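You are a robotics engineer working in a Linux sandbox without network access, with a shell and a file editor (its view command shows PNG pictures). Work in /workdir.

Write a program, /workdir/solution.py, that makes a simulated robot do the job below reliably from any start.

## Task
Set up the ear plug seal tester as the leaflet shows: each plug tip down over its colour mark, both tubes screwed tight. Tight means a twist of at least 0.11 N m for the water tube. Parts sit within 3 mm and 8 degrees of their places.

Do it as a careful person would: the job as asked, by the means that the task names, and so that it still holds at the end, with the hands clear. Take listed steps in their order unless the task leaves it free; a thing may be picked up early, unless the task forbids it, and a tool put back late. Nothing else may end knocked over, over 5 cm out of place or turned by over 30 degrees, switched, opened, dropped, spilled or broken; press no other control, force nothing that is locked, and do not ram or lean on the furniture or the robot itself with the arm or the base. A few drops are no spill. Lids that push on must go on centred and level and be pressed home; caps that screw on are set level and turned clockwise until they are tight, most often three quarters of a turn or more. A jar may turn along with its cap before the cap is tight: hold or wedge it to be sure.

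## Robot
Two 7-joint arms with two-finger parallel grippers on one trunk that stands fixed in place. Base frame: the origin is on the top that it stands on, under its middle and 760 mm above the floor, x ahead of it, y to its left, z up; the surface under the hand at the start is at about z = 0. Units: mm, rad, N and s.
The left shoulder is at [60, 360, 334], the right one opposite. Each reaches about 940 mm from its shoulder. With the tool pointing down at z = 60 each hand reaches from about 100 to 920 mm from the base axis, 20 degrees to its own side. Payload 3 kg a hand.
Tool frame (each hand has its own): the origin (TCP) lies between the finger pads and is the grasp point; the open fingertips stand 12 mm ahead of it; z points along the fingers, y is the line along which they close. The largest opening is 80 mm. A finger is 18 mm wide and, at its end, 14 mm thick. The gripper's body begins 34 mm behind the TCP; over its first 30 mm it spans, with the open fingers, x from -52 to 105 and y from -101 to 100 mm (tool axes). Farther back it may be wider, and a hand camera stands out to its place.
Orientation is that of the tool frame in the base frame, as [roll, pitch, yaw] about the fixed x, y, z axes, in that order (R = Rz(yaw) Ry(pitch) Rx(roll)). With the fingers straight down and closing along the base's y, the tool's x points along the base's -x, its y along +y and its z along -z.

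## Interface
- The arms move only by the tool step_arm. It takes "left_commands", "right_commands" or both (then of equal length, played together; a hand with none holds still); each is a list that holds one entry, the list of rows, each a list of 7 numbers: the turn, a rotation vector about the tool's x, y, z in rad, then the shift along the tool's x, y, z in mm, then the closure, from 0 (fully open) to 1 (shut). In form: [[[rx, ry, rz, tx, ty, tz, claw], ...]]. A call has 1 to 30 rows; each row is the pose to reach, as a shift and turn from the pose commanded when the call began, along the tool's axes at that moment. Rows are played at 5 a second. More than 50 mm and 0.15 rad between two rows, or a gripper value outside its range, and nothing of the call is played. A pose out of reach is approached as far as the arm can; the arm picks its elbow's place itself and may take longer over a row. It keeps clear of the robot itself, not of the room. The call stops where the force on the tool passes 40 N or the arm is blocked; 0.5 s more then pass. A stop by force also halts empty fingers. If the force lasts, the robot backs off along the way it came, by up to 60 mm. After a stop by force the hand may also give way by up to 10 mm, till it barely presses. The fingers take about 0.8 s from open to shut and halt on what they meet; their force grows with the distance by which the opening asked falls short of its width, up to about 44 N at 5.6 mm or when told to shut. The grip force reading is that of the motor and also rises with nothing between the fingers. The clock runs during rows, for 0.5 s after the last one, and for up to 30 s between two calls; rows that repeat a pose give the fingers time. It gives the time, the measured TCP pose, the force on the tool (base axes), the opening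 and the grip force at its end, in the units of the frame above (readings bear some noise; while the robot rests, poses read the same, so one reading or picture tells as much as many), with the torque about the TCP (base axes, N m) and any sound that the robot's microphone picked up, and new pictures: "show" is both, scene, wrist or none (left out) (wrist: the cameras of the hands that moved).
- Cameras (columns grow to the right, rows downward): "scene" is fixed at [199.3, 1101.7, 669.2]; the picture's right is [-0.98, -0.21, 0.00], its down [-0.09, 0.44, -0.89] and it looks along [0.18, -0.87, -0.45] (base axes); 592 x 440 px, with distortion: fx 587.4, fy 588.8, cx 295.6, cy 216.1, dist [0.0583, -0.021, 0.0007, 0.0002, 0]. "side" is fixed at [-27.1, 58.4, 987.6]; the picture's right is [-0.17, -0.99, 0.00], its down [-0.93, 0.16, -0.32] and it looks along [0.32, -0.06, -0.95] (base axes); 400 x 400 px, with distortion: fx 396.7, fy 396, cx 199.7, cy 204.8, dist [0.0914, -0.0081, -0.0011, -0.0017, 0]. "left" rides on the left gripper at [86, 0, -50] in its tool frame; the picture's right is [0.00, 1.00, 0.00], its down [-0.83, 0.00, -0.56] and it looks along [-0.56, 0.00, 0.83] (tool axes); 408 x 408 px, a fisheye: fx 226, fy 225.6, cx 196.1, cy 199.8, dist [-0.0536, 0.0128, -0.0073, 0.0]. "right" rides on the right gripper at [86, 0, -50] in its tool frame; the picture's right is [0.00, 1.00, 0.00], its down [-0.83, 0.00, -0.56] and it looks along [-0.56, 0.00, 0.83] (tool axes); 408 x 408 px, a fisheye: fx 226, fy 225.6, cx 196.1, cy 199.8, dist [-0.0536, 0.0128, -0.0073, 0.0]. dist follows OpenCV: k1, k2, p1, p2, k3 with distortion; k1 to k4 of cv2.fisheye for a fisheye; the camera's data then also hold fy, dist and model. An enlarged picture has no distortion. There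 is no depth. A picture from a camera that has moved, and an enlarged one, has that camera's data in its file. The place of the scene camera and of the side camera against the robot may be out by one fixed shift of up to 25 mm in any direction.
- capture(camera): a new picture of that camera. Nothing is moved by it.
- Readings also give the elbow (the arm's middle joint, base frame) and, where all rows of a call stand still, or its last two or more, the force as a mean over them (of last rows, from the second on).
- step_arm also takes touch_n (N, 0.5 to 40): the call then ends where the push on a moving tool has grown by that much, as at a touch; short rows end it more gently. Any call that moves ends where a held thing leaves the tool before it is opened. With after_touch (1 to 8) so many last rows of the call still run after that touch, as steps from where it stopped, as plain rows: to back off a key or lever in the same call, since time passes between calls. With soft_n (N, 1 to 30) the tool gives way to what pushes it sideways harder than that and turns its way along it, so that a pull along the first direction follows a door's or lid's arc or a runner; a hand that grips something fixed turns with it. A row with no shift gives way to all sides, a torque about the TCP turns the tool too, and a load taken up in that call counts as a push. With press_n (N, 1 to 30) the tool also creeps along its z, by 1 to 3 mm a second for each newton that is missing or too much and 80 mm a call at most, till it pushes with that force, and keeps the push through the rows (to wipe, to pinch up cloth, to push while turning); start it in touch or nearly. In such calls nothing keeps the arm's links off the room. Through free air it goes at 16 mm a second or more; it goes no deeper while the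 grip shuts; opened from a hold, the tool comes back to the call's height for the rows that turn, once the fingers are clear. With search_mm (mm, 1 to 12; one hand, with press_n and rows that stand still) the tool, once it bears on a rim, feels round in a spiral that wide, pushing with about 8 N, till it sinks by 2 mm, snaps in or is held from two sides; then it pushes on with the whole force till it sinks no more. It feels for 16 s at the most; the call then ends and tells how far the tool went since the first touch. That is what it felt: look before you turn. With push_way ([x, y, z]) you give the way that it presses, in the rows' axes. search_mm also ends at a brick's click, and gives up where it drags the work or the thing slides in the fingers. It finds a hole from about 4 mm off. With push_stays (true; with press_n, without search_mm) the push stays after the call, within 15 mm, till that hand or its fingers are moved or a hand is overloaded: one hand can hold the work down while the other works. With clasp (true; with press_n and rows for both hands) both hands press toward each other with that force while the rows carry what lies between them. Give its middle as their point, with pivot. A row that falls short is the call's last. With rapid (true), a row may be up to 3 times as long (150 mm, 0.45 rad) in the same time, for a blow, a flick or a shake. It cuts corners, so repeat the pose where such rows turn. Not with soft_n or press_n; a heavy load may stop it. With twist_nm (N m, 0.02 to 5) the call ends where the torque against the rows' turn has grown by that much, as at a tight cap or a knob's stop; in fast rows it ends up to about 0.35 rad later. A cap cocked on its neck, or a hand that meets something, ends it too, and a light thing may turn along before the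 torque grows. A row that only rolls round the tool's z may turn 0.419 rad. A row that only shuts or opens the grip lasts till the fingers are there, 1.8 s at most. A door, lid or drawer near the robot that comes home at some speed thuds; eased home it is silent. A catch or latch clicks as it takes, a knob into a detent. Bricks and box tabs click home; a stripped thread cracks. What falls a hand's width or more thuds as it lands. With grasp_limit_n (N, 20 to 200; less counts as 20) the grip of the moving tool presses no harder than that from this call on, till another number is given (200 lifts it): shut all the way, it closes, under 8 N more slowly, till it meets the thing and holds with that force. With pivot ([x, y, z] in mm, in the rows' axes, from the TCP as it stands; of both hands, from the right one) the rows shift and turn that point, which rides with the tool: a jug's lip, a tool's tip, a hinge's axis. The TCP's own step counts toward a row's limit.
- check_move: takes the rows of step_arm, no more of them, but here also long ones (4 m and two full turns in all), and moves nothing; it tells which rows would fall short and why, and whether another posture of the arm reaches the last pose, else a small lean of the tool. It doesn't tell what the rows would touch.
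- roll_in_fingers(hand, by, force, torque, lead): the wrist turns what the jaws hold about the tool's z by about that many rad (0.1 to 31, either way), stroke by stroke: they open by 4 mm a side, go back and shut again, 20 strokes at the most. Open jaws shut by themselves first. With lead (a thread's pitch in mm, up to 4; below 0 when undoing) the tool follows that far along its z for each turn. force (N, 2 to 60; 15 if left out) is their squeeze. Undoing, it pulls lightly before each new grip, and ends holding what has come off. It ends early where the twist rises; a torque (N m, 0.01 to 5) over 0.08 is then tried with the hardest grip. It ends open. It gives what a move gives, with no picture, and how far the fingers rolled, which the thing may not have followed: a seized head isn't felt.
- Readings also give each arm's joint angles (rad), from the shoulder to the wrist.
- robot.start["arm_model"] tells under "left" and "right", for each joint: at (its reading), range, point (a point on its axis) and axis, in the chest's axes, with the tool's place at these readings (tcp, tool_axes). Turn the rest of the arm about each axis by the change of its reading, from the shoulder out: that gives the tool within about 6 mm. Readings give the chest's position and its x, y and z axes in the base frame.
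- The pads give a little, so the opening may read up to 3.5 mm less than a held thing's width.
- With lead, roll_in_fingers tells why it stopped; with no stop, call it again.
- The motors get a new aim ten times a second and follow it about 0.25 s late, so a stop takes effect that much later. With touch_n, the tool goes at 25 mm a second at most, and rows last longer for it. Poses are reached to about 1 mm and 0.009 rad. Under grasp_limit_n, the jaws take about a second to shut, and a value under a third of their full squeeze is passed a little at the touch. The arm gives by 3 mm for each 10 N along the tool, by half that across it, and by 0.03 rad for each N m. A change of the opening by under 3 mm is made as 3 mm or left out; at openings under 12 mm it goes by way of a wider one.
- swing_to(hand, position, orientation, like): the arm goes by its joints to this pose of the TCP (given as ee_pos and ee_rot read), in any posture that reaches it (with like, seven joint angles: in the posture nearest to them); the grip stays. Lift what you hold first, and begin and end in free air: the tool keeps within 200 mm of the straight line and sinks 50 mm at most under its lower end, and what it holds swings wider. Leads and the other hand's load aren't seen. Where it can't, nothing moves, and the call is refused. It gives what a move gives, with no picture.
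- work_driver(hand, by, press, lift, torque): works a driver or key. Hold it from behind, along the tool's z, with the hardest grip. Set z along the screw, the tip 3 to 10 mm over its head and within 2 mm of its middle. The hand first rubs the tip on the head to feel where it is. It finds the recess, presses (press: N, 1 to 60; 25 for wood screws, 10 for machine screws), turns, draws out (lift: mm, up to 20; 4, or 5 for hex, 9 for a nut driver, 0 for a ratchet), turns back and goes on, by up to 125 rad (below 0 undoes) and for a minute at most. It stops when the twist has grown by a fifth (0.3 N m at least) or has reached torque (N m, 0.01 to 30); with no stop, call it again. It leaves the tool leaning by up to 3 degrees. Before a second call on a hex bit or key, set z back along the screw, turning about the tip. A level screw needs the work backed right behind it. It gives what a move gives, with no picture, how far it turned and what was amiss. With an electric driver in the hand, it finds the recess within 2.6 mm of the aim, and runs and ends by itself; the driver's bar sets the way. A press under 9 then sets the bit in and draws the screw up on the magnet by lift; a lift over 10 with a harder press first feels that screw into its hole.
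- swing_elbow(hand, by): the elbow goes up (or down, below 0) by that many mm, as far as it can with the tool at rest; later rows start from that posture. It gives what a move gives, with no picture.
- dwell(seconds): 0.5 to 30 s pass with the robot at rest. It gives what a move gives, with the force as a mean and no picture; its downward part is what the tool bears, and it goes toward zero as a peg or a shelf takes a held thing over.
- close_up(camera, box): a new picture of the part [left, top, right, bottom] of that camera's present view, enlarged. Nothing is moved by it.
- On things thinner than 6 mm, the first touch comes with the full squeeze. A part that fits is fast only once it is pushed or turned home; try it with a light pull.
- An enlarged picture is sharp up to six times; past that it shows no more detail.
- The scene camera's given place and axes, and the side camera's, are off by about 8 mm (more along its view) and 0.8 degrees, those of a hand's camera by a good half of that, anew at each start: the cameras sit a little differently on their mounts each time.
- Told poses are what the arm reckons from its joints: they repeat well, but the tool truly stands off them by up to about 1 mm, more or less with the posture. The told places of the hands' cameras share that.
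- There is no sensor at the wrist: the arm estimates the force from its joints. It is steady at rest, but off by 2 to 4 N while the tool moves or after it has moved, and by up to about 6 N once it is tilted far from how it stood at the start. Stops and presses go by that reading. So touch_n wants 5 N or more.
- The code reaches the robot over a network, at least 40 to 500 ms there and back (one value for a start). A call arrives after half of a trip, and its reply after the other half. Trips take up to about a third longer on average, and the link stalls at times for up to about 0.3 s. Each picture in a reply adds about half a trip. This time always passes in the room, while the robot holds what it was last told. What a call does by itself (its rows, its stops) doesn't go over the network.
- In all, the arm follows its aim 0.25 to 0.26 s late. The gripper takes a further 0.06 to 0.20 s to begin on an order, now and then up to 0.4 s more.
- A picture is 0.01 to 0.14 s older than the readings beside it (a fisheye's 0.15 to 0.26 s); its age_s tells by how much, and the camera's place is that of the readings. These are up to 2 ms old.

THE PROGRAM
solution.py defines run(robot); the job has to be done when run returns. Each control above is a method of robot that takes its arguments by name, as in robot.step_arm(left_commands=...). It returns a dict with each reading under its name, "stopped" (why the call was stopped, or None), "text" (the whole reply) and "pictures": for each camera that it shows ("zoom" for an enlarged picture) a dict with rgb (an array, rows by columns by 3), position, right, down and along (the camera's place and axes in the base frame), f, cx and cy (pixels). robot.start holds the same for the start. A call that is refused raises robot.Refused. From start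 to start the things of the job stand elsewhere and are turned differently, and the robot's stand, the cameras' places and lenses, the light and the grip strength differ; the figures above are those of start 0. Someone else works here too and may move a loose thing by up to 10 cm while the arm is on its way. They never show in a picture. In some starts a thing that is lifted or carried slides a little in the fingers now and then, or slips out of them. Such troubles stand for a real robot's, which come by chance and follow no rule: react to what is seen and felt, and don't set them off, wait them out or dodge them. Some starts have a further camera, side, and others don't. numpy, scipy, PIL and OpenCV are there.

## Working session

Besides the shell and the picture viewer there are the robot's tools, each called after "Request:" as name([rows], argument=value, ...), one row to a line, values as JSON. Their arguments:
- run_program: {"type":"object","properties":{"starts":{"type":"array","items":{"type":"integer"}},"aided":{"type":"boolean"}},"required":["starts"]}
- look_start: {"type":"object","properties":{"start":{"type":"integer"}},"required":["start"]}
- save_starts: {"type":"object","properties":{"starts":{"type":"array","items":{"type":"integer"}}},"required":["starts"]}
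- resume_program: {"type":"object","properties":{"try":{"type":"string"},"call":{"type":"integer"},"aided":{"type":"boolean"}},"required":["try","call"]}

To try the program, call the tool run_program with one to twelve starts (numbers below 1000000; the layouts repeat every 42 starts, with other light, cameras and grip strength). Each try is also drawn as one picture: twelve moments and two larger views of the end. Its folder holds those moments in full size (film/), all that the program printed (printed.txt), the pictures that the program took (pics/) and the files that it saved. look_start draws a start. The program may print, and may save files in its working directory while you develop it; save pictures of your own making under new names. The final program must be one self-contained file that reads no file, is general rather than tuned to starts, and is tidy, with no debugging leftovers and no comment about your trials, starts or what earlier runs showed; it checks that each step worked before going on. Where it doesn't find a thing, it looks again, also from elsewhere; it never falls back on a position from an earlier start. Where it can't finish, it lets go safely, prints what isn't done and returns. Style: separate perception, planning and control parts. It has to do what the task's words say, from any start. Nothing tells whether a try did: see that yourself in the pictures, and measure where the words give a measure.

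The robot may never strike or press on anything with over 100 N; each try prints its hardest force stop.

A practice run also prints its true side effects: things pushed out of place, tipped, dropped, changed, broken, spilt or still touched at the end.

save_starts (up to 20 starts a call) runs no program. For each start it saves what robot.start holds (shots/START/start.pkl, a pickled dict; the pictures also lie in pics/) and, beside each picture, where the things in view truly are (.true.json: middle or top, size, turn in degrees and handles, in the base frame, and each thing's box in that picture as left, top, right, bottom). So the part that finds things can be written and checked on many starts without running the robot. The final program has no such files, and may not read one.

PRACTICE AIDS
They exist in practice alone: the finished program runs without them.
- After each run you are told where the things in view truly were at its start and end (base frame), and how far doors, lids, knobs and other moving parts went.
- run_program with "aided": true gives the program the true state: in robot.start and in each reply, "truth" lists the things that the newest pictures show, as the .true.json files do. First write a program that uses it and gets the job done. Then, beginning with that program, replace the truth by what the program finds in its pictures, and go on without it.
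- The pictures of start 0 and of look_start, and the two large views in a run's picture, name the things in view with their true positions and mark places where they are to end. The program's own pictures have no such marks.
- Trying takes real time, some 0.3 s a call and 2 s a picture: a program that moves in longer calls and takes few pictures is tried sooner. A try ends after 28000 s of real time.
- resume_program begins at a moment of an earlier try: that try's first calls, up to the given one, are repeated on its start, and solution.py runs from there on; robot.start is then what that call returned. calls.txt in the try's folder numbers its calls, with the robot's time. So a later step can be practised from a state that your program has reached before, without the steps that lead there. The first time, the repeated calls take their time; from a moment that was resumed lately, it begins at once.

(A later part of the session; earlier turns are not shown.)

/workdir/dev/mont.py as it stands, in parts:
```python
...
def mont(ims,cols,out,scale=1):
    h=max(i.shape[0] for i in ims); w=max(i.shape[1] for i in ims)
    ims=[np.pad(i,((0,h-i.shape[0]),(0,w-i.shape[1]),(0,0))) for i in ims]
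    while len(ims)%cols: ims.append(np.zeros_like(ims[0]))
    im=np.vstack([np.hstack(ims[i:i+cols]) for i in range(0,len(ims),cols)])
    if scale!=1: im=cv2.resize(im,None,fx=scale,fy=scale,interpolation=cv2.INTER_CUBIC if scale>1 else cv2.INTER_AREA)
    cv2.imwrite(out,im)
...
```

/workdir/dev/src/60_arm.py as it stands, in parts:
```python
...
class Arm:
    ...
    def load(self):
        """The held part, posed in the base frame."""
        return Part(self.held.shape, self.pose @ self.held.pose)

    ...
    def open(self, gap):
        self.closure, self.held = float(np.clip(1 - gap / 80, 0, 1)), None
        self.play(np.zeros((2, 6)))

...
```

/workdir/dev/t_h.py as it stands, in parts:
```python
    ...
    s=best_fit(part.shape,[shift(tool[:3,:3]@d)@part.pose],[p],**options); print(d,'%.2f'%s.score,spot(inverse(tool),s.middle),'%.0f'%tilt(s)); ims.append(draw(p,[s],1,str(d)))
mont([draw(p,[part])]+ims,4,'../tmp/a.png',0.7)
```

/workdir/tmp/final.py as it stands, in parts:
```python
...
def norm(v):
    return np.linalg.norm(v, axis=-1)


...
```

Request:
run_program(starts=[461011,129167,139052,802354,643170,117579,748780,154974,382643,620488,871385,768139])

```text
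start 461011: the program ran to its end; ended at 787 s after 425 calls; force stops 0; side effects: none; picture: runs/035_start461011/film.png
truly, at the start (base frame, mm): tester deck middle [381.0, 230.0, 27.0], turned -90.0 degrees; drip cup middle [258.0, 191.0, 29.0], turned -96.0 degrees; model ear canal middle [416.0, -26.0, 24.0], turned 52.0 degrees; test ear plug middle [440.0, -237.0, 24.0], turned -112.0 degrees; drip cup middle [293.0, 367.0, 24.0], turned -38.0 degrees; model ear canal middle [443.0, -323.0, 24.0], turned 90.0 degrees; test ear plug middle [250.0, -303.0, 24.0], turned -134.0 degrees; water tube middle [373.0, -224.0, 46.0], turned 73.0 degrees; water tube middle [334.0, -325.0, 46.0], turned 142.0 degrees; tester leaflet middle [560.0, 135.0, 133.0], turned -90.0 degrees; laptop power plug middle [463.0, -468.0, 78.0], turned -154.0 degrees; usb plug middle [540.0, -426.0, 47.0], turned -154.0 degrees; right mouse button middle [448.0, -404.0, 25.0], slid to -0.0 (shut 0.0, open 1.0); computer mouse middle [474.0, -401.0, 17.0], turned -141.0 degrees; left mouse button middle [466.0, -426.0, 25.0], slid to -0.0 (shut 0.0, open 1.0); ear plug case lid middle [653.0, -137.0, 28.0], turned to 26.0 degrees (shut 0.0, open 170.0)
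truly, at the end (base frame, mm): tester deck middle [297.0, 0.0, 77.0], turned -90.0 degrees; drip cup middle [297.0, 35.0, 38.0], turned 129.0 degrees; model ear canal middle [298.0, 34.0, 82.0], turned 157.0 degrees; test ear plug middle [298.0, 34.0, 95.0], turned -25.0 degrees; drip cup middle [298.0, -34.0, 38.0], turned 19.0 degrees; model ear canal middle [297.0, -34.0, 82.0], turned -164.0 degrees; test ear plug middle [297.0, -34.0, 95.0], turned -103.0 degrees; water tube middle [297.0, -34.0, 114.0], turned 103.0 degrees; water tube middle [297.0, 34.0, 114.0], turned 157.0 degrees; camera swivel arm middle [306.0, -585.0, 383.0], turned to -0.0 degrees (shut -90.0, open 90.0); camera head middle [303.0, -595.0, 386.0], turned to -0.0 degrees (shut -45.0, open 45.0); pocket camera middle [300.0, -601.0, 334.0], turned -112.0 degrees; small camera plug middle [327.0, -612.0, 299.0], turned -112.0 degrees; mobile phone middle [253.0, -654.0, 324.0], turned -112.0 degrees; table tripod middle [301.0, -577.0, 182.0], turned -90.0 degrees
truly, parts that move: right mouse button slides from 0 (shut) to 1 (open) mm: -0 at the start, -0 to -0 on the way, -0 at the end; left mouse button slides from 0 (shut) to 1 (open) mm: -0 at the start, -0 to -0 on the way, -0 at the end; ear plug case lid turns from 0 (shut) to 170 (open) degrees: 26 at the start, 26 to 26 on the way, 26 at the end; camera swivel arm turns from -90 (shut) to 90 (open) degrees: -0 at the start, -0 to -0 on the way, -0 at the end; camera head turns from -45 (shut) to 45 (open) degrees: -0 at the start, -0 to -0 on the way, -0 at the end; slash key slides from 0 (shut) to 1 (open) mm: -0 at the start, -0 to -0 on the way, -0 at the end; right key slides from 0 (shut) to 1 (open) mm: -0 at the start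, -0 to -0 on the way, -0 at the end; enter key slides from 0 (shut) to 1 (open) mm: -0 at the start, -0 to -0 on the way, -0 at the end
The water tube bore twists of 0.45 and 0.58 N m.
The water tube bore twists of 0.23 and 0.25 N m.
The tester is set up.

start 129167: the program ran to its end; ended at 757 s after 481 calls; force stops 0; side effects: none; picture: runs/035_start129167/film.png
truly, at the start (base frame, mm): tester deck middle [331.0, 344.0, 19.0], turned 0.0 degrees; drip cup middle [221.0, 182.0, 29.0], turned -167.0 degrees; model ear canal middle [428.0, -33.0, 24.0], turned -101.0 degrees; test ear plug middle [219.0, -282.0, 24.0], turned -19.0 degrees; drip cup middle [213.0, 41.0, 29.0], turned 91.0 degrees; model ear canal middle [191.0, -77.0, 15.0], turned -67.0 degrees; test ear plug middle [211.0, -18.0, 24.0], turned -158.0 degrees; water tube middle [335.0, -134.0, 46.0], turned 28.0 degrees; water tube middle [436.0, -308.0, 46.0], turned -7.0 degrees; tester leaflet middle [560.0, 135.0, 133.0], turned -90.0 degrees; ear plug case lid middle [653.0, -137.0, 28.0], turned to 26.0 degrees (shut 0.0, open 170.0); ear plug case middle [656.0, -136.0, 8.0], turned -73.0 degrees; three-flange ear plug middle [709.0, -181.0, 6.0], turned 68.0 degrees; usb plug middle [540.0, -426.0, 47.0], turned -154.0 degrees; three-flange ear plug middle [687.0, -71.0, 6.0], turned -67.0 degrees; computer mouse middle [474.0, -401.0, 17.0], turned -141.0 degrees
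truly, at the end (base frame, mm): tester deck middle [297.0, 0.0, 77.0], turned -91.0 degrees; drip cup middle [297.0, -34.0, 38.0], turned -137.0 degrees; model ear canal middle [297.0, 34.0, 82.0], turned -12.0 degrees; test ear plug middle [297.0, 34.0, 95.0], turned 25.0 degrees; drip cup middle [297.0, 35.0, 38.0], turned 75.0 degrees; model ear canal middle [297.0, -34.0, 82.0], turned -80.0 degrees; test ear plug middle [297.0, -33.0, 95.0], turned 156.0 degrees; water tube middle [297.0, -34.0, 114.0], turned -34.0 degrees; water tube middle [297.0, 34.0, 114.0], turned 38.0 degrees; camera swivel arm middle [306.0, -585.0, 383.0], turned to -0.0 degrees (shut -90.0, open 90.0); camera head middle [303.0, -595.0, 386.0], turned to -0.0 degrees (shut -45.0, open 45.0); pocket camera middle [300.0, -601.0, 334.0], turned -112.0 degrees; mobile phone middle [253.0, -654.0, 324.0], turned -112.0 degrees; table tripod middle [301.0, -577.0, 182.0], turned -90.0 degrees
truly, parts that move: ear plug case lid turns from 0 (shut) to 170 (open) degrees: 26 at the start, 26 to 26 on the way, 26 at the end; camera swivel arm turns from -90 (shut) to 90 (open) degrees: -0 at the start, -0 to -0 on the way, -0 at the end; camera head turns from -45 (shut) to 45 (open) degrees: -0 at the start, -0 to -0 on the way, -0 at the end; right mouse button slides from 0 (shut) to 1 (open) mm: -0 at the start, -0 to -0 on the way, -0 at the end; mouse wheel turns from 0 (shut) to 360 (open) degrees: -0 at the start, -0 to -0 on the way, -0 at the end; left mouse button slides from 0 (shut) to 1 (open) mm: -0 at the start, -0 to -0 on the way, -0 at the end; slash key slides from 0 (shut) to 1 (open) mm: -0 at the start, -0 to -0 on the way, -0 at the end
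The water tube bore twists of 0.45 and 0.32 N m.
The water tube bore twists of 0.56 and 0.44 N m.
The tester is set up.

start 139052: the program ran to its end; ended at 794 s after 499 calls; force stops 0; side effects: none; picture: runs/035_start139052/film.png
truly, at the start (base frame, mm): tester deck middle [355.0, 230.0, 24.0], turned -126.0 degrees; drip cup middle [213.0, 289.0, 29.0], turned -66.0 degrees; model ear canal middle [375.0, 19.0, 24.0], turned -16.0 degrees; test ear plug middle [440.0, -260.0, 24.0], turned 125.0 degrees; drip cup middle [230.0, 154.0, 29.0], turned 168.0 degrees; model ear canal middle [321.0, -346.0, 24.0], turned -96.0 degrees; test ear plug middle [199.0, 58.0, 15.0], turned -66.0 degrees; water tube middle [371.0, -221.0, 46.0], turned 125.0 degrees; water tube middle [249.0, -318.0, 46.0], turned -73.0 degrees; tester leaflet middle [560.0, 135.0, 133.0], turned -90.0 degrees; ear plug case lid middle [653.0, -137.0, 28.0], turned to 26.0 degrees (shut 0.0, open 170.0); ear plug case middle [656.0, -136.0, 8.0], turned -73.0 degrees; three-flange ear plug middle [709.0, -181.0, 6.0], turned 68.0 degrees; three-flange ear plug middle [687.0, -71.0, 6.0], turned -67.0 degrees; ballpoint pen middle [690.0, -381.0, 5.0], turned 3.0 degrees; usb plug middle [540.0, -426.0, 47.0], turned -154.0 degrees
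truly, at the end (base frame, mm): tester deck middle [297.0, 0.0, 77.0], turned -90.0 degrees; drip cup middle [298.0, -34.0, 38.0], turned -141.0 degrees; model ear canal middle [297.0, -34.0, 82.0], turned -62.0 degrees; test ear plug middle [298.0, 34.0, 95.0], turned 110.0 degrees; drip cup middle [297.0, 34.0, 38.0], turned 33.0 degrees; model ear canal middle [297.0, 34.0, 82.0], turned -80.0 degrees; test ear plug middle [297.0, -34.0, 95.0], turned 10.0 degrees; water tube middle [297.0, 34.0, 114.0], turned 109.0 degrees; water tube middle [297.0, -34.0, 114.0], turned -43.0 degrees; camera swivel arm middle [306.0, -585.0, 383.0], turned to -0.0 degrees (shut -90.0, open 90.0); camera head middle [303.0, -595.0, 386.0], turned to -0.0 degrees (shut -45.0, open 45.0); pocket camera middle [300.0, -601.0, 334.0], turned -112.0 degrees; mobile phone middle [253.0, -654.0, 324.0], turned -112.0 degrees; table tripod middle [301.0, -577.0, 182.0], turned -90.0 degrees
truly, parts that move: ear plug case lid turns from 0 (shut) to 170 (open) degrees: 26 at the start, 26 to 26 on the way, 26 at the end; right mouse button slides from 0 (shut) to 1 (open) mm: -0 at the start, -0 to -0 on the way, -0 at the end; mouse wheel turns from 0 (shut) to 360 (open) degrees: -0 at the start, -0 to -0 on the way, -0 at the end; left mouse button slides from 0 (shut) to 1 (open) mm: -0 at the start, -0 to -0 on the way, -0 at the end; laptop power button slides from 0 (shut) to 1 (open) mm: -0 at the start, -0 to -0 on the way, -0 at the end; right key slides from 0 (shut) to 1 (open) mm: -0 at the start, -0 to -0 on the way, -0 at the end; camera swivel arm turns from -90 (shut) to 90 (open) degrees: -0 at the start, -0 to -0 on the way, -0 at the end; camera head turns from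 -45 (shut) to 45 (open) degrees: -0 at the start, -0 to -0 on the way, -0 at the end
Setback: the arm fell short.
The water tube bore twists of 0.19 and 0.45 N m.
The water tube bore twists of 0.29 and 0.21 N m.
The tester is set up.

start 802354: the program ran to its end; ended at 895 s after 508 calls; force stops 0; side effects: none; picture: runs/035_start802354/film.png
truly, at the start (base frame, mm): tester deck middle [381.0, 253.0, 27.0], turned 119.0 degrees; drip cup middle [217.0, 263.0, 29.0], turned 9.0 degrees; model ear canal middle [412.0, 81.0, 24.0], turned -99.0 degrees; test ear plug middle [332.0, -363.0, 15.0], turned -141.0 degrees; drip cup middle [282.0, 390.0, 18.0], turned 177.0 degrees; model ear canal middle [413.0, -289.0, 24.0], turned -27.0 degrees; test ear plug middle [339.0, -322.0, 24.0], turned -60.0 degrees; water tube middle [490.0, -221.0, 37.0], turned 64.0 degrees; water tube middle [289.0, -314.0, 46.0], turned 166.0 degrees; tester leaflet middle [560.0, 135.0, 133.0], turned -90.0 degrees; ear plug case lid middle [653.0, -137.0, 28.0], turned to 26.0 degrees (shut 0.0, open 170.0); ear plug case middle [656.0, -136.0, 8.0], turned -73.0 degrees; three-flange ear plug middle [687.0, -71.0, 6.0], turned -67.0 degrees; usb plug middle [540.0, -426.0, 47.0], turned -154.0 degrees; right mouse button middle [448.0, -404.0, 25.0], slid to -0.0 (shut 0.0, open 1.0); computer mouse middle [474.0, -401.0, 17.0], turned -141.0 degrees
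truly, at the end (base frame, mm): tester deck middle [297.0, 0.0, 77.0], turned 89.0 degrees; drip cup middle [298.0, 34.0, 38.0], turned -67.0 degrees; model ear canal middle [297.0, -34.0, 82.0], turned -113.0 degrees; test ear plug middle [297.0, 34.0, 95.0], turned -127.0 degrees; drip cup middle [298.0, -34.0, 38.0], turned -153.0 degrees; model ear canal middle [297.0, 34.0, 82.0], turned 16.0 degrees; test ear plug middle [297.0, -34.0, 95.0], turned -105.0 degrees; water tube middle [298.0, 34.0, 114.0], turned 18.0 degrees; water tube middle [297.0, -34.0, 114.0], turned -179.0 degrees; camera swivel arm middle [306.0, -585.0, 383.0], turned to -0.0 degrees (shut -90.0, open 90.0); camera head middle [303.0, -595.0, 386.0], turned to -0.0 degrees (shut -45.0, open 45.0); pocket camera middle [300.0, -601.0, 334.0], turned -112.0 degrees; mobile phone middle [253.0, -654.0, 324.0], turned -112.0 degrees; table tripod middle [301.0, -577.0, 182.0], turned -90.0 degrees
truly, parts that move: ear plug case lid turns from 0 (shut) to 170 (open) degrees: 26 at the start, 26 to 26 on the way, 26 at the end; right mouse button slides from 0 (shut) to 1 (open) mm: -0 at the start, -0 to -0 on the way, -0 at the end; camera swivel arm turns from -90 (shut) to 90 (open) degrees: -0 at the start, -0 to -0 on the way, -0 at the end; camera head turns from -45 (shut) to 45 (open) degrees: -0 at the start, -0 to -0 on the way, -0 at the end; mouse wheel turns from 0 (shut) to 360 (open) degrees: -0 at the start, -0 to -0 on the way, -0 at the end; left mouse button slides from 0 (shut) to 1 (open) mm: -0 at the start, -0 to -0 on the way, -0 at the end; slash key slides from 0 (shut) to 1 (open) mm: -0 at the start, -0 to -0 on the way, -0 at the end; laptop power button slides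 from 0 (shut) to 1 (open) mm: -0 at the start, -0 to -0 on the way, -0 at the end
Setback: the drip cup slipped out of the fingers.
The water tube bore twists of 0.46 and 0.43 N m.
The water tube bore twists of 0.38 and 0.28 N m.
The tester is set up.

start 643170: the program ran to its end; ended at 1142 s after 585 calls; force stops 0; side effects: none; picture: runs/035_start643170/film.png
truly, at the start (base frame, mm): tester deck middle [354.0, 296.0, 25.0], turned 79.0 degrees; drip cup middle [192.0, 145.0, 25.0], turned 55.0 degrees; model ear canal middle [428.0, -4.0, 24.0], turned -32.0 degrees; test ear plug middle [252.0, -83.0, 24.0], turned -13.0 degrees; drip cup middle [158.0, 262.0, 18.0], turned -92.0 degrees; model ear canal middle [437.0, -193.0, 24.0], turned -157.0 degrees; test ear plug middle [398.0, -228.0, 24.0], turned 72.0 degrees; water tube middle [358.0, -92.0, 46.0], turned -20.0 degrees; water tube middle [124.0, -121.0, 18.0], turned -106.0 degrees; ear plug case lid middle [653.0, -87.0, 28.0], turned to 26.0 degrees (shut 0.0, open 170.0); tester leaflet middle [560.0, 185.0, 133.0], turned -90.0 degrees; ear plug case middle [656.0, -86.0, 8.0], turned -73.0 degrees; three-flange ear plug middle [709.0, -131.0, 6.0], turned 68.0 degrees; three-flange ear plug middle [687.0, -21.0, 6.0], turned -67.0 degrees; usb plug middle [540.0, -376.0, 47.0], turned -154.0 degrees; ballpoint pen middle [690.0, -331.0, 5.0], turned 3.0 degrees
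truly, at the end (base frame, mm): tester deck middle [297.0, 50.0, 77.0], turned 89.0 degrees; drip cup middle [297.0, 85.0, 38.0], turned 9.0 degrees; model ear canal middle [297.0, 16.0, 82.0], turned 75.0 degrees; test ear plug middle [297.0, 84.0, 95.0], turned -10.0 degrees; drip cup middle [297.0, 17.0, 38.0], turned 83.0 degrees; model ear canal middle [297.0, 84.0, 82.0], turned -156.0 degrees; test ear plug middle [297.0, 16.0, 95.0], turned 178.0 degrees; water tube middle [297.0, 84.0, 114.0], turned -5.0 degrees; water tube middle [297.0, 16.0, 114.0], turned -31.0 degrees; camera swivel arm middle [306.0, -535.0, 383.0], turned to -0.0 degrees (shut -90.0, open 90.0); camera head middle [303.0, -545.0, 386.0], turned to -0.0 degrees (shut -45.0, open 45.0); pocket camera middle [300.0, -551.0, 334.0], turned -112.0 degrees; camera record button middle [317.0, -550.0, 316.0], slid to -0.0 (shut 0.0, open 1.0); camera power button middle [312.0, -563.0, 316.0], slid to -0.0 (shut 0.0, open 1.0); small camera plug middle [327.0, -562.0, 299.0], turned -112.0 degrees; mobile phone middle [253.0, -604.0, 324.0], turned -112.0 degrees
truly, parts that move: ear plug case lid turns from 0 (shut) to 170 (open) degrees: 26 at the start, 26 to 26 on the way, 26 at the end; camera swivel arm turns from -90 (shut) to 90 (open) degrees: -0 at the start, -0 to -0 on the way, -0 at the end; camera head turns from -45 (shut) to 45 (open) degrees: -0 at the start, -0 to -0 on the way, -0 at the end; camera record button slides from 0 (shut) to 1 (open) mm: -0 at the start, -0 to -0 on the way, -0 at the end; camera power button slides from 0 (shut) to 1 (open) mm: -0 at the start, -0 to -0 on the way, -0 at the end; right mouse button slides from 0 (shut) to 1 (open) mm: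 -0 at the start, -0 to -0 on the way, -0 at the end; mouse wheel turns from 0 (shut) to 360 (open) degrees: -0 at the start, -0 to -0 on the way, -0 at the end; left mouse button slides from 0 (shut) to 1 (open) mm: -0 at the start, -0 to -0 on the way, -0 at the end
Setback: the drip cup is no longer where it was.
The water tube bore twists of 0.28 and 0.19 N m.
The water tube bore twists of 0.41 and 0.31 N m.
The tester is set up.

start 117579: the program ran to its end; ended at 1290 s after 715 calls; force stops 0; side effects: none; picture: runs/035_start117579/film.png
truly, at the start (base frame, mm): tester deck middle [381.0, 230.0, 27.0], turned -90.0 degrees; drip cup middle [223.0, 279.0, 29.0], turned 28.0 degrees; model ear canal middle [371.0, -137.0, 24.0], turned -88.0 degrees; test ear plug middle [256.0, -317.0, 24.0], turned -173.0 degrees; drip cup middle [251.0, 198.0, 29.0], turned -73.0 degrees; model ear canal middle [211.0, -97.0, 24.0], turned 106.0 degrees; test ear plug middle [351.0, -269.0, 24.0], turned 93.0 degrees; water tube middle [397.0, 39.0, 46.0], turned 71.0 degrees; water tube middle [300.0, -308.0, 46.0], turned -172.0 degrees; tester leaflet middle [560.0, 135.0, 133.0], turned -90.0 degrees; usb plug middle [540.0, -426.0, 47.0], turned -154.0 degrees; laptop power plug middle [463.0, -468.0, 78.0], turned -154.0 degrees; right key middle [552.0, -481.0, 58.0], slid to -0.0 (shut 0.0, open 1.0); enter key middle [521.0, -502.0, 71.0], slid to -0.0 (shut 0.0, open 1.0); slash key middle [502.0, -505.0, 78.0], slid to -0.0 (shut 0.0, open 1.0); esc key middle [540.0, -499.0, 64.0], slid to -0.0 (shut 0.0, open 1.0)
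truly, at the end (base frame, mm): tester deck middle [297.0, 0.0, 77.0], turned -90.0 degrees; drip cup middle [297.0, -34.0, 38.0], turned -92.0 degrees; model ear canal middle [298.0, 34.0, 82.0], turned -29.0 degrees; test ear plug middle [298.0, 34.0, 95.0], turned -93.0 degrees; drip cup middle [297.0, 34.0, 38.0], turned 92.0 degrees; model ear canal middle [297.0, -34.0, 82.0], turned 148.0 degrees; test ear plug middle [297.0, -34.0, 95.0], turned 14.0 degrees; water tube middle [297.0, 34.0, 114.0], turned 55.0 degrees; water tube middle [297.0, -34.0, 114.0], turned -143.0 degrees; camera swivel arm middle [306.0, -585.0, 383.0], turned to -0.0 degrees (shut -90.0, open 90.0); camera head middle [303.0, -595.0, 386.0], turned to -0.0 degrees (shut -45.0, open 45.0); pocket camera middle [300.0, -601.0, 334.0], turned -112.0 degrees; mobile phone middle [253.0, -654.0, 324.0], turned -112.0 degrees; table tripod middle [301.0, -577.0, 182.0], turned -90.0 degrees
truly, parts that move: right key slides from 0 (shut) to 1 (open) mm: -0 at the start, -0 to -0 on the way, -0 at the end; enter key slides from 0 (shut) to 1 (open) mm: -0 at the start, -0 to -0 on the way, -0 at the end; slash key slides from 0 (shut) to 1 (open) mm: -0 at the start, -0 to -0 on the way, -0 at the end; esc key slides from 0 (shut) to 1 (open) mm: -0 at the start, -0 to -0 on the way, -0 at the end; camera swivel arm turns from -90 (shut) to 90 (open) degrees: -0 at the start, -0 to -0 on the way, -0 at the end; camera head turns from -45 (shut) to 45 (open) degrees: -0 at the start, -0 to -0 on the way, -0 at the end; right mouse button slides from 0 (shut) to 1 (open) mm: -0 at the start, -0 to -0 on the way, -0 at the end; left mouse button slides from 0 (shut) to 1 (open) mm: -0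 at the start, -0 to -0 on the way, -0 at the end
Setback: the yellow plug is no longer where it was.
Setback: the yellow plug is no longer where it was.
The water tube bore twists of 0.30 and 0.23 N m.
The water tube bore twists of 0.71 and 0.52 N m.
The tester is set up.

start 748780: the program ran to its end; ended at 659 s after 428 calls; force stops 0; side effects: none; picture: runs/035_start748780/film.png
truly, at the start (base frame, mm): tester deck middle [196.0, 122.0, 17.0], turned -93.0 degrees; drip cup middle [302.0, 238.0, 29.0], turned 0.0 degrees; model ear canal middle [493.0, -155.0, 15.0], turned 33.0 degrees; test ear plug middle [365.0, -240.0, 24.0], turned 73.0 degrees; drip cup middle [319.0, 297.0, 29.0], turned -115.0 degrees; model ear canal middle [295.0, -280.0, 24.0], turned 143.0 degrees; test ear plug middle [297.0, -355.0, 15.0], turned 39.0 degrees; water tube middle [420.0, -146.0, 46.0], turned 90.0 degrees; water tube middle [358.0, -339.0, 46.0], turned -37.0 degrees; tester leaflet middle [560.0, 135.0, 133.0], turned -90.0 degrees; usb plug middle [540.0, -426.0, 47.0], turned -154.0 degrees; right key middle [552.0, -481.0, 58.0], slid to -0.0 (shut 0.0, open 1.0); laptop power plug middle [463.0, -468.0, 78.0], turned -154.0 degrees; enter key middle [521.0, -502.0, 71.0], slid to -0.0 (shut 0.0, open 1.0); slash key middle [502.0, -505.0, 78.0], slid to -0.0 (shut 0.0, open 1.0); esc key middle [540.0, -499.0, 64.0], slid to -0.0 (shut 0.0, open 1.0)
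truly, at the end (base frame, mm): tester deck middle [297.0, 0.0, 77.0], turned 89.0 degrees; drip cup middle [297.0, -34.0, 38.0], turned -60.0 degrees; model ear canal middle [298.0, 34.0, 82.0], turned 138.0 degrees; test ear plug middle [298.0, 34.0, 95.0], turned 100.0 degrees; drip cup middle [298.0, 34.0, 38.0], turned 5.0 degrees; model ear canal middle [297.0, -34.0, 82.0], turned -172.0 degrees; test ear plug middle [297.0, -35.0, 95.0], turned -11.0 degrees; water tube middle [297.0, 34.0, 114.0], turned 90.0 degrees; water tube middle [297.0, -34.0, 114.0], turned -68.0 degrees; camera swivel arm middle [306.0, -585.0, 383.0], turned to -0.0 degrees (shut -90.0, open 90.0); camera head middle [303.0, -595.0, 386.0], turned to -0.0 degrees (shut -45.0, open 45.0); pocket camera middle [300.0, -601.0, 334.0], turned -112.0 degrees; camera record button middle [317.0, -600.0, 316.0], slid to -0.0 (shut 0.0, open 1.0); mobile phone middle [253.0, -654.0, 324.0], turned -112.0 degrees; table tripod middle [301.0, -577.0, 182.0], turned -90.0 degrees
truly, parts that move: right key slides from 0 (shut) to 1 (open) mm: -0 at the start, -0 to -0 on the way, -0 at the end; enter key slides from 0 (shut) to 1 (open) mm: -0 at the start, -0 to -0 on the way, -0 at the end; slash key slides from 0 (shut) to 1 (open) mm: -0 at the start, -0 to -0 on the way, -0 at the end; esc key slides from 0 (shut) to 1 (open) mm: -0 at the start, -0 to -0 on the way, -0 at the end; camera swivel arm turns from -90 (shut) to 90 (open) degrees: -0 at the start, -0 to -0 on the way, -0 at the end; camera head turns from -45 (shut) to 45 (open) degrees: -0 at the start, -0 to -0 on the way, -0 at the end; camera record button slides from 0 (shut) to 1 (open) mm: -0 at the start, -0 to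 -0 on the way, -0 at the end; ear plug case lid turns from 0 (shut) to 170 (open) degrees: 26 at the start, 26 to 26 on the way, 26 at the end
The water tube bore twists of 0.38 and 0.61 N m.
The water tube bore twists of 0.21 and 0.52 N m.
The tester is set up.

start 154974: the program ran to its end; ended at 966 s after 564 calls; force stops 0; side effects: none; picture: runs/035_start154974/film.png
truly, at the start (base frame, mm): tester deck middle [381.0, 230.0, 27.0], turned -90.0 degrees; drip cup middle [168.0, 151.0, 18.0], turned -89.0 degrees; model ear canal middle [399.0, -220.0, 24.0], turned -173.0 degrees; test ear plug middle [305.0, -318.0, 24.0], turned -179.0 degrees; drip cup middle [298.0, 244.0, 29.0], turned -42.0 degrees; model ear canal middle [236.0, -276.0, 24.0], turned 81.0 degrees; test ear plug middle [190.0, -53.0, 6.0], turned 87.0 degrees; water tube middle [490.0, -186.0, 37.0], turned 100.0 degrees; water tube middle [517.0, -286.0, 19.0], turned 100.0 degrees; tester leaflet middle [560.0, 135.0, 133.0], turned -90.0 degrees; usb plug middle [540.0, -426.0, 47.0], turned -154.0 degrees; laptop power plug middle [463.0, -468.0, 78.0], turned -154.0 degrees; right key middle [552.0, -481.0, 58.0], slid to -0.0 (shut 0.0, open 1.0); slash key middle [502.0, -505.0, 78.0], slid to -0.0 (shut 0.0, open 1.0); enter key middle [521.0, -502.0, 71.0], slid to -0.0 (shut 0.0, open 1.0); esc key middle [540.0, -499.0, 64.0], slid to -0.0 (shut 0.0, open 1.0)
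truly, at the end (base frame, mm): tester deck middle [297.0, 0.0, 77.0], turned -91.0 degrees; drip cup middle [298.0, -34.0, 38.0], turned 120.0 degrees; model ear canal middle [298.0, 34.0, 82.0], turned -98.0 degrees; test ear plug middle [298.0, 34.0, 95.0], turned -166.0 degrees; drip cup middle [298.0, 34.0, 38.0], turned -177.0 degrees; model ear canal middle [298.0, -34.0, 82.0], turned 79.0 degrees; test ear plug middle [298.0, -34.0, 95.0], turned 16.0 degrees; water tube middle [298.0, 34.0, 114.0], turned 85.0 degrees; water tube middle [297.0, -34.0, 114.0], turned -121.0 degrees; camera swivel arm middle [306.0, -585.0, 383.0], turned to -0.0 degrees (shut -90.0, open 90.0); camera head middle [303.0, -595.0, 386.0], turned to -0.0 degrees (shut -45.0, open 45.0); pocket camera middle [300.0, -601.0, 334.0], turned -112.0 degrees; mobile phone middle [253.0, -654.0, 324.0], turned -112.0 degrees; table tripod middle [301.0, -577.0, 182.0], turned -90.0 degrees
truly, parts that move: right key slides from 0 (shut) to 1 (open) mm: -0 at the start, -0 to -0 on the way, -0 at the end; slash key slides from 0 (shut) to 1 (open) mm: -0 at the start, -0 to -0 on the way, -0 at the end; enter key slides from 0 (shut) to 1 (open) mm: -0 at the start, -0 to -0 on the way, -0 at the end; esc key slides from 0 (shut) to 1 (open) mm: -0 at the start, -0 to -0 on the way, -0 at the end; ear plug case lid turns from 0 (shut) to 170 (open) degrees: 26 at the start, 26 to 26 on the way, 26 at the end; right mouse button slides from 0 (shut) to 1 (open) mm: -0 at the start, -0 to -0 on the way, -0 at the end; left mouse button slides from 0 (shut) to 1 (open) mm: -0 at the start, -0 to -0 on the way, -0 at the end; mouse wheel turns from 0 (shut) to 360 (open) degrees: -0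 at the start, -0 to -0 on the way, -0 at the end
The water tube bore twists of 0.19 and 0.25 N m.
The water tube bore twists of 0.49 and 0.28 N m.
The tester is set up.

start 382643: the program ran to its end; ended at 636 s after 405 calls; force stops 0; side effects: none; picture: runs/035_start382643/film.png
truly, at the start (base frame, mm): tester deck middle [368.0, 287.0, 27.0], turned -119.0 degrees; drip cup middle [249.0, 321.0, 29.0], turned 114.0 degrees; model ear canal middle [314.0, -199.0, 24.0], turned -132.0 degrees; test ear plug middle [394.0, -225.0, 24.0], turned -34.0 degrees; drip cup middle [237.0, 181.0, 29.0], turned 134.0 degrees; model ear canal middle [214.0, -298.0, 24.0], turned 11.0 degrees; test ear plug middle [363.0, -347.0, 24.0], turned -5.0 degrees; water tube middle [443.0, -191.0, 46.0], turned -76.0 degrees; water tube middle [288.0, -338.0, 46.0], turned 122.0 degrees; tester leaflet middle [557.0, 121.0, 133.0], turned -90.0 degrees; camera cable middle [414.0, -531.0, 132.0]; laptop power plug middle [463.0, -468.0, 78.0], turned -154.0 degrees; laptop power button middle [470.0, -524.0, 91.0], slid to -0.0 (shut 0.0, open 1.0); slash key middle [502.0, -505.0, 78.0], slid to -0.0 (shut 0.0, open 1.0); delete key middle [492.0, -526.0, 84.0], slid to -0.0 (shut 0.0, open 1.0); table tripod middle [301.0, -578.0, 182.0], turned -90.0 degrees
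truly, at the end (base frame, mm): tester deck middle [297.0, 0.0, 77.0], turned -91.0 degrees; drip cup middle [297.0, -34.0, 38.0], turned -66.0 degrees; model ear canal middle [297.0, 33.0, 82.0], turned -25.0 degrees; test ear plug middle [297.0, 34.0, 95.0], turned -39.0 degrees; drip cup middle [297.0, 34.0, 38.0], turned -1.0 degrees; model ear canal middle [297.0, -34.0, 82.0], turned 42.0 degrees; test ear plug middle [297.0, -34.0, 95.0], turned -3.0 degrees; water tube middle [297.0, 34.0, 114.0], turned -77.0 degrees; water tube middle [297.0, -34.0, 114.0], turned 137.0 degrees; camera swivel arm middle [306.0, -585.0, 383.0], turned to -0.0 degrees (shut -90.0, open 90.0); camera head middle [303.0, -596.0, 386.0], turned to -0.0 degrees (shut -45.0, open 45.0); pocket camera middle [300.0, -601.0, 334.0], turned -112.0 degrees; mobile phone middle [253.0, -655.0, 324.0], turned -112.0 degrees; table tripod middle [301.0, -578.0, 182.0], turned -90.0 degrees
truly, parts that move: laptop power button slides from 0 (shut) to 1 (open) mm: -0 at the start, -0 to -0 on the way, -0 at the end; slash key slides from 0 (shut) to 1 (open) mm: -0 at the start, -0 to -0 on the way, -0 at the end; delete key slides from 0 (shut) to 1 (open) mm: -0 at the start, -0 to -0 on the way, -0 at the end; ear plug case lid turns from 0 (shut) to 170 (open) degrees: 26 at the start, 26 to 26 on the way, 26 at the end; right mouse button slides from 0 (shut) to 1 (open) mm: -0 at the start, -0 to -0 on the way, -0 at the end; mouse wheel turns from 0 (shut) to 360 (open) degrees: -0 at the start, -0 to -0 on the way, -0 at the end; left mouse button slides from 0 (shut) to 1 (open) mm: -0 at the start, -0 to -0 on the way, -0 at the end; camera swivel arm turns from -90 (shut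) to 90 (open) degrees: -0 at the start, -0 to -0 on the way, -0 at the end
The water tube bore twists of 0.31 and 0.31 N m.
The water tube bore twists of 0.46 and 0.33 N m.
The tester is set up.

start 620488: the program ran to its end; ended at 803 s after 457 calls; force stops 0; side effects: none; picture: runs/035_start620488/film.png
truly, at the start (base frame, mm): tester deck middle [221.0, 226.0, 19.0], turned -70.0 degrees; drip cup middle [213.0, 10.0, 29.0], turned 74.0 degrees; model ear canal middle [394.0, -5.0, 24.0], turned 26.0 degrees; test ear plug middle [196.0, -141.0, 15.0], turned 92.0 degrees; drip cup middle [253.0, 369.0, 24.0], turned -149.0 degrees; model ear canal middle [380.0, -236.0, 24.0], turned 25.0 degrees; test ear plug middle [359.0, -329.0, 24.0], turned -117.0 degrees; water tube middle [432.0, -128.0, 46.0], turned -113.0 degrees; water tube middle [264.0, -308.0, 46.0], turned -131.0 degrees; tester leaflet middle [560.0, 135.0, 133.0], turned -90.0 degrees; usb plug middle [540.0, -426.0, 47.0], turned -154.0 degrees; laptop power plug middle [463.0, -468.0, 78.0], turned -154.0 degrees; right key middle [552.0, -481.0, 58.0], slid to -0.0 (shut 0.0, open 1.0); slash key middle [502.0, -505.0, 78.0], slid to -0.0 (shut 0.0, open 1.0); enter key middle [521.0, -502.0, 71.0], slid to -0.0 (shut 0.0, open 1.0); esc key middle [540.0, -499.0, 64.0], slid to -0.0 (shut 0.0, open 1.0)
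truly, at the end (base frame, mm): tester deck middle [297.0, 0.0, 77.0], turned -90.0 degrees; drip cup middle [298.0, 34.0, 38.0], turned 29.0 degrees; model ear canal middle [298.0, 34.0, 82.0], turned -35.0 degrees; test ear plug middle [298.0, 34.0, 95.0], turned -150.0 degrees; drip cup middle [297.0, -34.0, 38.0], turned -148.0 degrees; model ear canal middle [297.0, -34.0, 82.0], turned -36.0 degrees; test ear plug middle [297.0, -34.0, 95.0], turned -109.0 degrees; water tube middle [297.0, 34.0, 114.0], turned -144.0 degrees; water tube middle [297.0, -34.0, 114.0], turned -102.0 degrees; camera swivel arm middle [306.0, -585.0, 383.0], turned to -0.0 degrees (shut -90.0, open 90.0); camera head middle [303.0, -595.0, 386.0], turned to -0.0 degrees (shut -45.0, open 45.0); pocket camera middle [300.0, -601.0, 334.0], turned -112.0 degrees; mobile phone middle [253.0, -654.0, 324.0], turned -112.0 degrees; table tripod middle [301.0, -577.0, 182.0], turned -90.0 degrees
truly, parts that move: right key slides from 0 (shut) to 1 (open) mm: -0 at the start, -0 to -0 on the way, -0 at the end; slash key slides from 0 (shut) to 1 (open) mm: -0 at the start, -0 to -0 on the way, -0 at the end; enter key slides from 0 (shut) to 1 (open) mm: -0 at the start, -0 to -0 on the way, -0 at the end; esc key slides from 0 (shut) to 1 (open) mm: -0 at the start, -0 to -0 on the way, -0 at the end; ear plug case lid turns from 0 (shut) to 170 (open) degrees: 26 at the start, 26 to 26 on the way, 26 at the end; right mouse button slides from 0 (shut) to 1 (open) mm: -0 at the start, -0 to -0 on the way, -0 at the end; mouse wheel turns from 0 (shut) to 360 (open) degrees: -0 at the start, -0 to -0 on the way, -0 at the end; left mouse button slides from 0 (shut) to 1 (open) mm: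 -0 at the start, -0 to -0 on the way, -0 at the end
The water tube bore twists of 0.50 and 0.38 N m.
The water tube bore twists of 0.20 and 0.22 N m.
The tester is set up.

start 871385: the program ran to its end; ended at 985 s after 586 calls; force stops 0; side effects: none; picture: runs/035_start871385/film.png
truly, at the start (base frame, mm): tester deck middle [275.0, 352.0, 19.0], turned 169.0 degrees; drip cup middle [190.0, 211.0, 25.0], turned 76.0 degrees; model ear canal middle [500.0, -86.0, 15.0], turned 175.0 degrees; test ear plug middle [346.0, -234.0, 24.0], turned -98.0 degrees; drip cup middle [163.0, 64.0, 18.0], turned 96.0 degrees; model ear canal middle [229.0, -76.0, 24.0], turned 128.0 degrees; test ear plug middle [452.0, -185.0, 15.0], turned -170.0 degrees; water tube middle [372.0, -16.0, 46.0], turned 2.0 degrees; water tube middle [374.0, -380.0, 18.0], turned 3.0 degrees; usb plug middle [540.0, -376.0, 47.0], turned -154.0 degrees; tester leaflet middle [560.0, 185.0, 133.0], turned -91.0 degrees; ear plug case lid middle [653.0, -87.0, 28.0], turned to 26.0 degrees (shut 0.0, open 170.0); ballpoint pen middle [690.0, -331.0, 5.0], turned 3.0 degrees; right key middle [552.0, -431.0, 58.0], slid to -0.0 (shut 0.0, open 1.0); laptop power plug middle [463.0, -418.0, 78.0], turned -154.0 degrees; esc key middle [540.0, -449.0, 64.0], slid to -0.0 (shut 0.0, open 1.0)
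truly, at the end (base frame, mm): tester deck middle [297.0, 50.0, 77.0], turned -91.0 degrees; drip cup middle [297.0, 84.0, 38.0], turned -16.0 degrees; model ear canal middle [297.0, 16.0, 82.0], turned -169.0 degrees; test ear plug middle [297.0, 84.0, 95.0], turned -115.0 degrees; drip cup middle [297.0, 16.0, 38.0], turned -166.0 degrees; model ear canal middle [297.0, 84.0, 82.0], turned 114.0 degrees; test ear plug middle [297.0, 16.0, 95.0], turned -125.0 degrees; water tube middle [297.0, 84.0, 114.0], turned 1.0 degrees; water tube middle [297.0, 16.0, 114.0], turned 45.0 degrees; camera swivel arm middle [306.0, -535.0, 383.0], turned to -0.0 degrees (shut -90.0, open 90.0); camera head middle [303.0, -546.0, 386.0], turned to -0.0 degrees (shut -45.0, open 45.0); pocket camera middle [300.0, -551.0, 334.0], turned -112.0 degrees; mobile phone middle [253.0, -605.0, 324.0], turned -112.0 degrees; table tripod middle [301.0, -528.0, 182.0], turned -90.0 degrees
truly, parts that move: ear plug case lid turns from 0 (shut) to 170 (open) degrees: 26 at the start, 26 to 26 on the way, 26 at the end; right key slides from 0 (shut) to 1 (open) mm: -0 at the start, -0 to -0 on the way, -0 at the end; esc key slides from 0 (shut) to 1 (open) mm: -0 at the start, -0 to -0 on the way, -0 at the end; down key slides from 0 (shut) to 1 (open) mm: -0 at the start, -0 to -0 on the way, -0 at the end; enter key slides from 0 (shut) to 1 (open) mm: -0 at the start, -0 to -0 on the way, -0 at the end; slash key slides from 0 (shut) to 1 (open) mm: -0 at the start, -0 to -0 on the way, -0 at the end; camera swivel arm turns from -90 (shut) to 90 (open) degrees: -0 at the start, -0 to -0 on the way, -0 at the end; camera head turns from -45 (shut) to 45 (open) degrees: -0 at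 the start, -0 to -0 on the way, -0 at the end
Setback: the drip cup slipped out of the fingers.
The water tube bore twists of 0.19 and 0.37 N m.
The water tube bore twists of 0.39 and 0.32 N m.
The tester is set up.

start 768139: the program ran to its end; ended at 921 s after 541 calls; force stops 0; side effects: none; picture: runs/035_start768139/film.png
truly, at the start (base frame, mm): tester deck middle [381.0, 230.0, 27.0], turned -90.0 degrees; drip cup middle [302.0, 329.0, 29.0], turned -4.0 degrees; model ear canal middle [499.0, -135.0, 15.0], turned 57.0 degrees; test ear plug middle [200.0, -217.0, 15.0], turned 132.0 degrees; drip cup middle [240.0, 287.0, 29.0], turned 158.0 degrees; model ear canal middle [394.0, -249.0, 24.0], turned 60.0 degrees; test ear plug middle [377.0, -342.0, 24.0], turned -10.0 degrees; water tube middle [332.0, -146.0, 46.0], turned 6.0 degrees; water tube middle [308.0, -297.0, 46.0], turned 110.0 degrees; laptop power plug middle [463.0, -468.0, 78.0], turned -154.0 degrees; tester leaflet middle [560.0, 135.0, 133.0], turned -90.0 degrees; camera cable middle [414.0, -531.0, 132.0]; usb plug middle [540.0, -426.0, 47.0], turned -154.0 degrees; slash key middle [502.0, -505.0, 78.0], slid to -0.0 (shut 0.0, open 1.0); right mouse button middle [448.0, -404.0, 25.0], slid to -0.0 (shut 0.0, open 1.0); laptop power button middle [470.0, -524.0, 91.0], slid to -0.0 (shut 0.0, open 1.0)
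truly, at the end (base frame, mm): tester deck middle [297.0, 0.0, 77.0], turned -90.0 degrees; drip cup middle [297.0, 35.0, 38.0], turned -124.0 degrees; model ear canal middle [297.0, 34.0, 82.0], turned 70.0 degrees; test ear plug middle [298.0, 34.0, 95.0], turned 103.0 degrees; drip cup middle [297.0, -34.0, 38.0], turned -22.0 degrees; model ear canal middle [297.0, -34.0, 82.0], turned 121.0 degrees; test ear plug middle [297.0, -34.0, 95.0], turned -17.0 degrees; water tube middle [297.0, 34.0, 114.0], turned -40.0 degrees; water tube middle [297.0, -34.0, 114.0], turned 140.0 degrees; camera swivel arm middle [306.0, -585.0, 383.0], turned to -0.0 degrees (shut -90.0, open 90.0); camera head middle [303.0, -595.0, 386.0], turned to -0.0 degrees (shut -45.0, open 45.0); pocket camera middle [300.0, -601.0, 334.0], turned -112.0 degrees; mobile phone middle [253.0, -654.0, 324.0], turned -112.0 degrees; table tripod middle [301.0, -577.0, 182.0], turned -90.0 degrees
truly, parts that move: slash key slides from 0 (shut) to 1 (open) mm: -0 at the start, -0 to -0 on the way, -0 at the end; right mouse button slides from 0 (shut) to 1 (open) mm: -0 at the start, -0 to -0 on the way, -0 at the end; laptop power button slides from 0 (shut) to 1 (open) mm: -0 at the start, -0 to -0 on the way, -0 at the end; enter key slides from 0 (shut) to 1 (open) mm: -0 at the start, -0 to -0 on the way, -0 at the end; camera swivel arm turns from -90 (shut) to 90 (open) degrees: -0 at the start, -0 to -0 on the way, -0 at the end; camera head turns from -45 (shut) to 45 (open) degrees: -0 at the start, -0 to -0 on the way, -0 at the end; ear plug case lid turns from 0 (shut) to 170 (open) degrees: 26 at the start, 26 to 26 on the way, 26 at the end; mouse wheel turns from 0 (shut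) to 360 (open) degrees: -0 at the start, -0 to -0 on the way, -0 at the end
Setback: the drip cup is no longer where it was.
The water tube bore twists of 0.32 and 0.23 N m.
The water tube bore twists of 0.50 and 0.41 N m.
The tester is set up.
```

```bash
cd /workdir/runs/035_start461011; ls film; ls pics | wc -l; ls pics | tail -4; cat pics/$(ls pics | grep json | tail -1) | cut -c1-600; echo; grep -n close_up calls.txt | wc -l; tail -12 calls.txt; python -c "
from PIL import Image; import glob
for f in sorted(glob.glob('film/*'))[-3:]: print(f, Image.open(f).size)"; cat ../../dev/mont.py
```

```text
00_0s.png
01_38s.png
02_65s.png
03_102s.png
04_128s.png
05_195s.png
06_243s.png
07_336s.png
08_416s.png
09_576s.png
10_676s.png
11_787s.png
228
473_zoom.json
473_zoom.png
474_zoom.json
474_zoom.png
{"position": [377.6, -65.4, 227.0], "right": [-0.3628, -0.9319, -0.0017], "down": [-0.7694, 0.2985, 0.5647], "along": [-0.5258, 0.2062, -0.8253], "f": 544.9, "cx": 187.2, "cy": 149.8, "age_s": 0.209}

110
413 766.0 s step_arm
414 768.0 s step_arm
415 769.5 s step_arm
416 771.3 s step_arm
417 773.4 s step_arm
418 774.8 s step_arm
419 776.0 s step_arm
420 778.3 s step_arm
421 778.6 s close_up
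422 779.2 s close_up
423 782.0 s step_arm
424 786.4 s swing_to
film/09_576s.png (640, 400)
film/10_676s.png (640, 400)
film/11_787s.png (640, 400)
import sys,cv2,numpy as np
def mont(ims,cols,out,scale=1):
    h=max(i.shape[0] for i in ims); w=max(i.shape[1] for i in ims)
    ims=[np.pad(i,((0,h-i.shape[0]),(0,w-i.shape[1]),(0,0))) for i in ims]
    while len(ims)%cols: ims.append(np.zeros_like(ims[0]))
    im=np.vstack([np.hstack(ims[i:i+cols]) for i in range(0,len(ims),cols)])
    if scale!=1: im=cv2.resize(im,None,fx=scale,fy=scale,interpolation=cv2.INTER_CUBIC if scale>1 else cv2.INTER_AREA)
    cv2.imwrite(out,im)
if __name__=='__main__':
    ims=[]
    for f in sys.argv[4:]:
        i=cv2.imread(f); cv2.putText(i,f.split('/')[-1][:-4],(3,12),0,0.4,(0,255,255),1); ims.append(i)
    mont(ims,int(sys.argv[2]),sys.argv[1],float(sys.argv[3]))
```

```bash
cd /workdir/dev; cat > chk.py <<'E'
import sys,glob,json,cv2,numpy as np
from mont import mont
runs=sorted(glob.glob(f'../runs/{sys.argv[1]}')); A,B=[],[]
for r in runs:
    P=sorted(glob.glob(r+'/pics/*_zoom.json'),key=lambda f:int(f.split('/')[-1].split('_')[0])); R=[]
    for f in P:
        j=json.load(open(f)); h,w=cv2.imread(f[:-4]+'png').shape[:2]
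        d=np.array(j['along'])+(w/2-j['cx'])/j['f']*np.array(j['right'])+(h/2-j['cy'])/j['f']*np.array(j['down']); R.append((np.array(j['position']),d/np.linalg.norm(d),j['f']))
    miss=lambda k,p:np.linalg.norm(np.cross(p-R[k][0],R[k][1]))
    o=min([np.array([x,y,0]) for x in (247,297) for y in (0,50)],key=lambda o:miss(-1,o+[0,-34,114])+miss(-2,o+[0,0,77]))
    ks=[k for k in range(len(R)) if miss(k,o+[0,-34,38])<10 and R[k][0][2]<185]
    def im(k):
        i=cv2.imread(P[k][:-4]+'png'); cv2.putText(i,r.split('start')[1],(3,18),0,0.6,(0,255,255),1,cv2.LINE_AA); return i
    A+=[im(ks[-1]-1)]; B+=[im(-2)]
mont(A,4,'../tmp/a.png',1); mont(B,4,'../tmp/b.png',1)
E
python chk.py '035_*'
```

```text
(no output)
```

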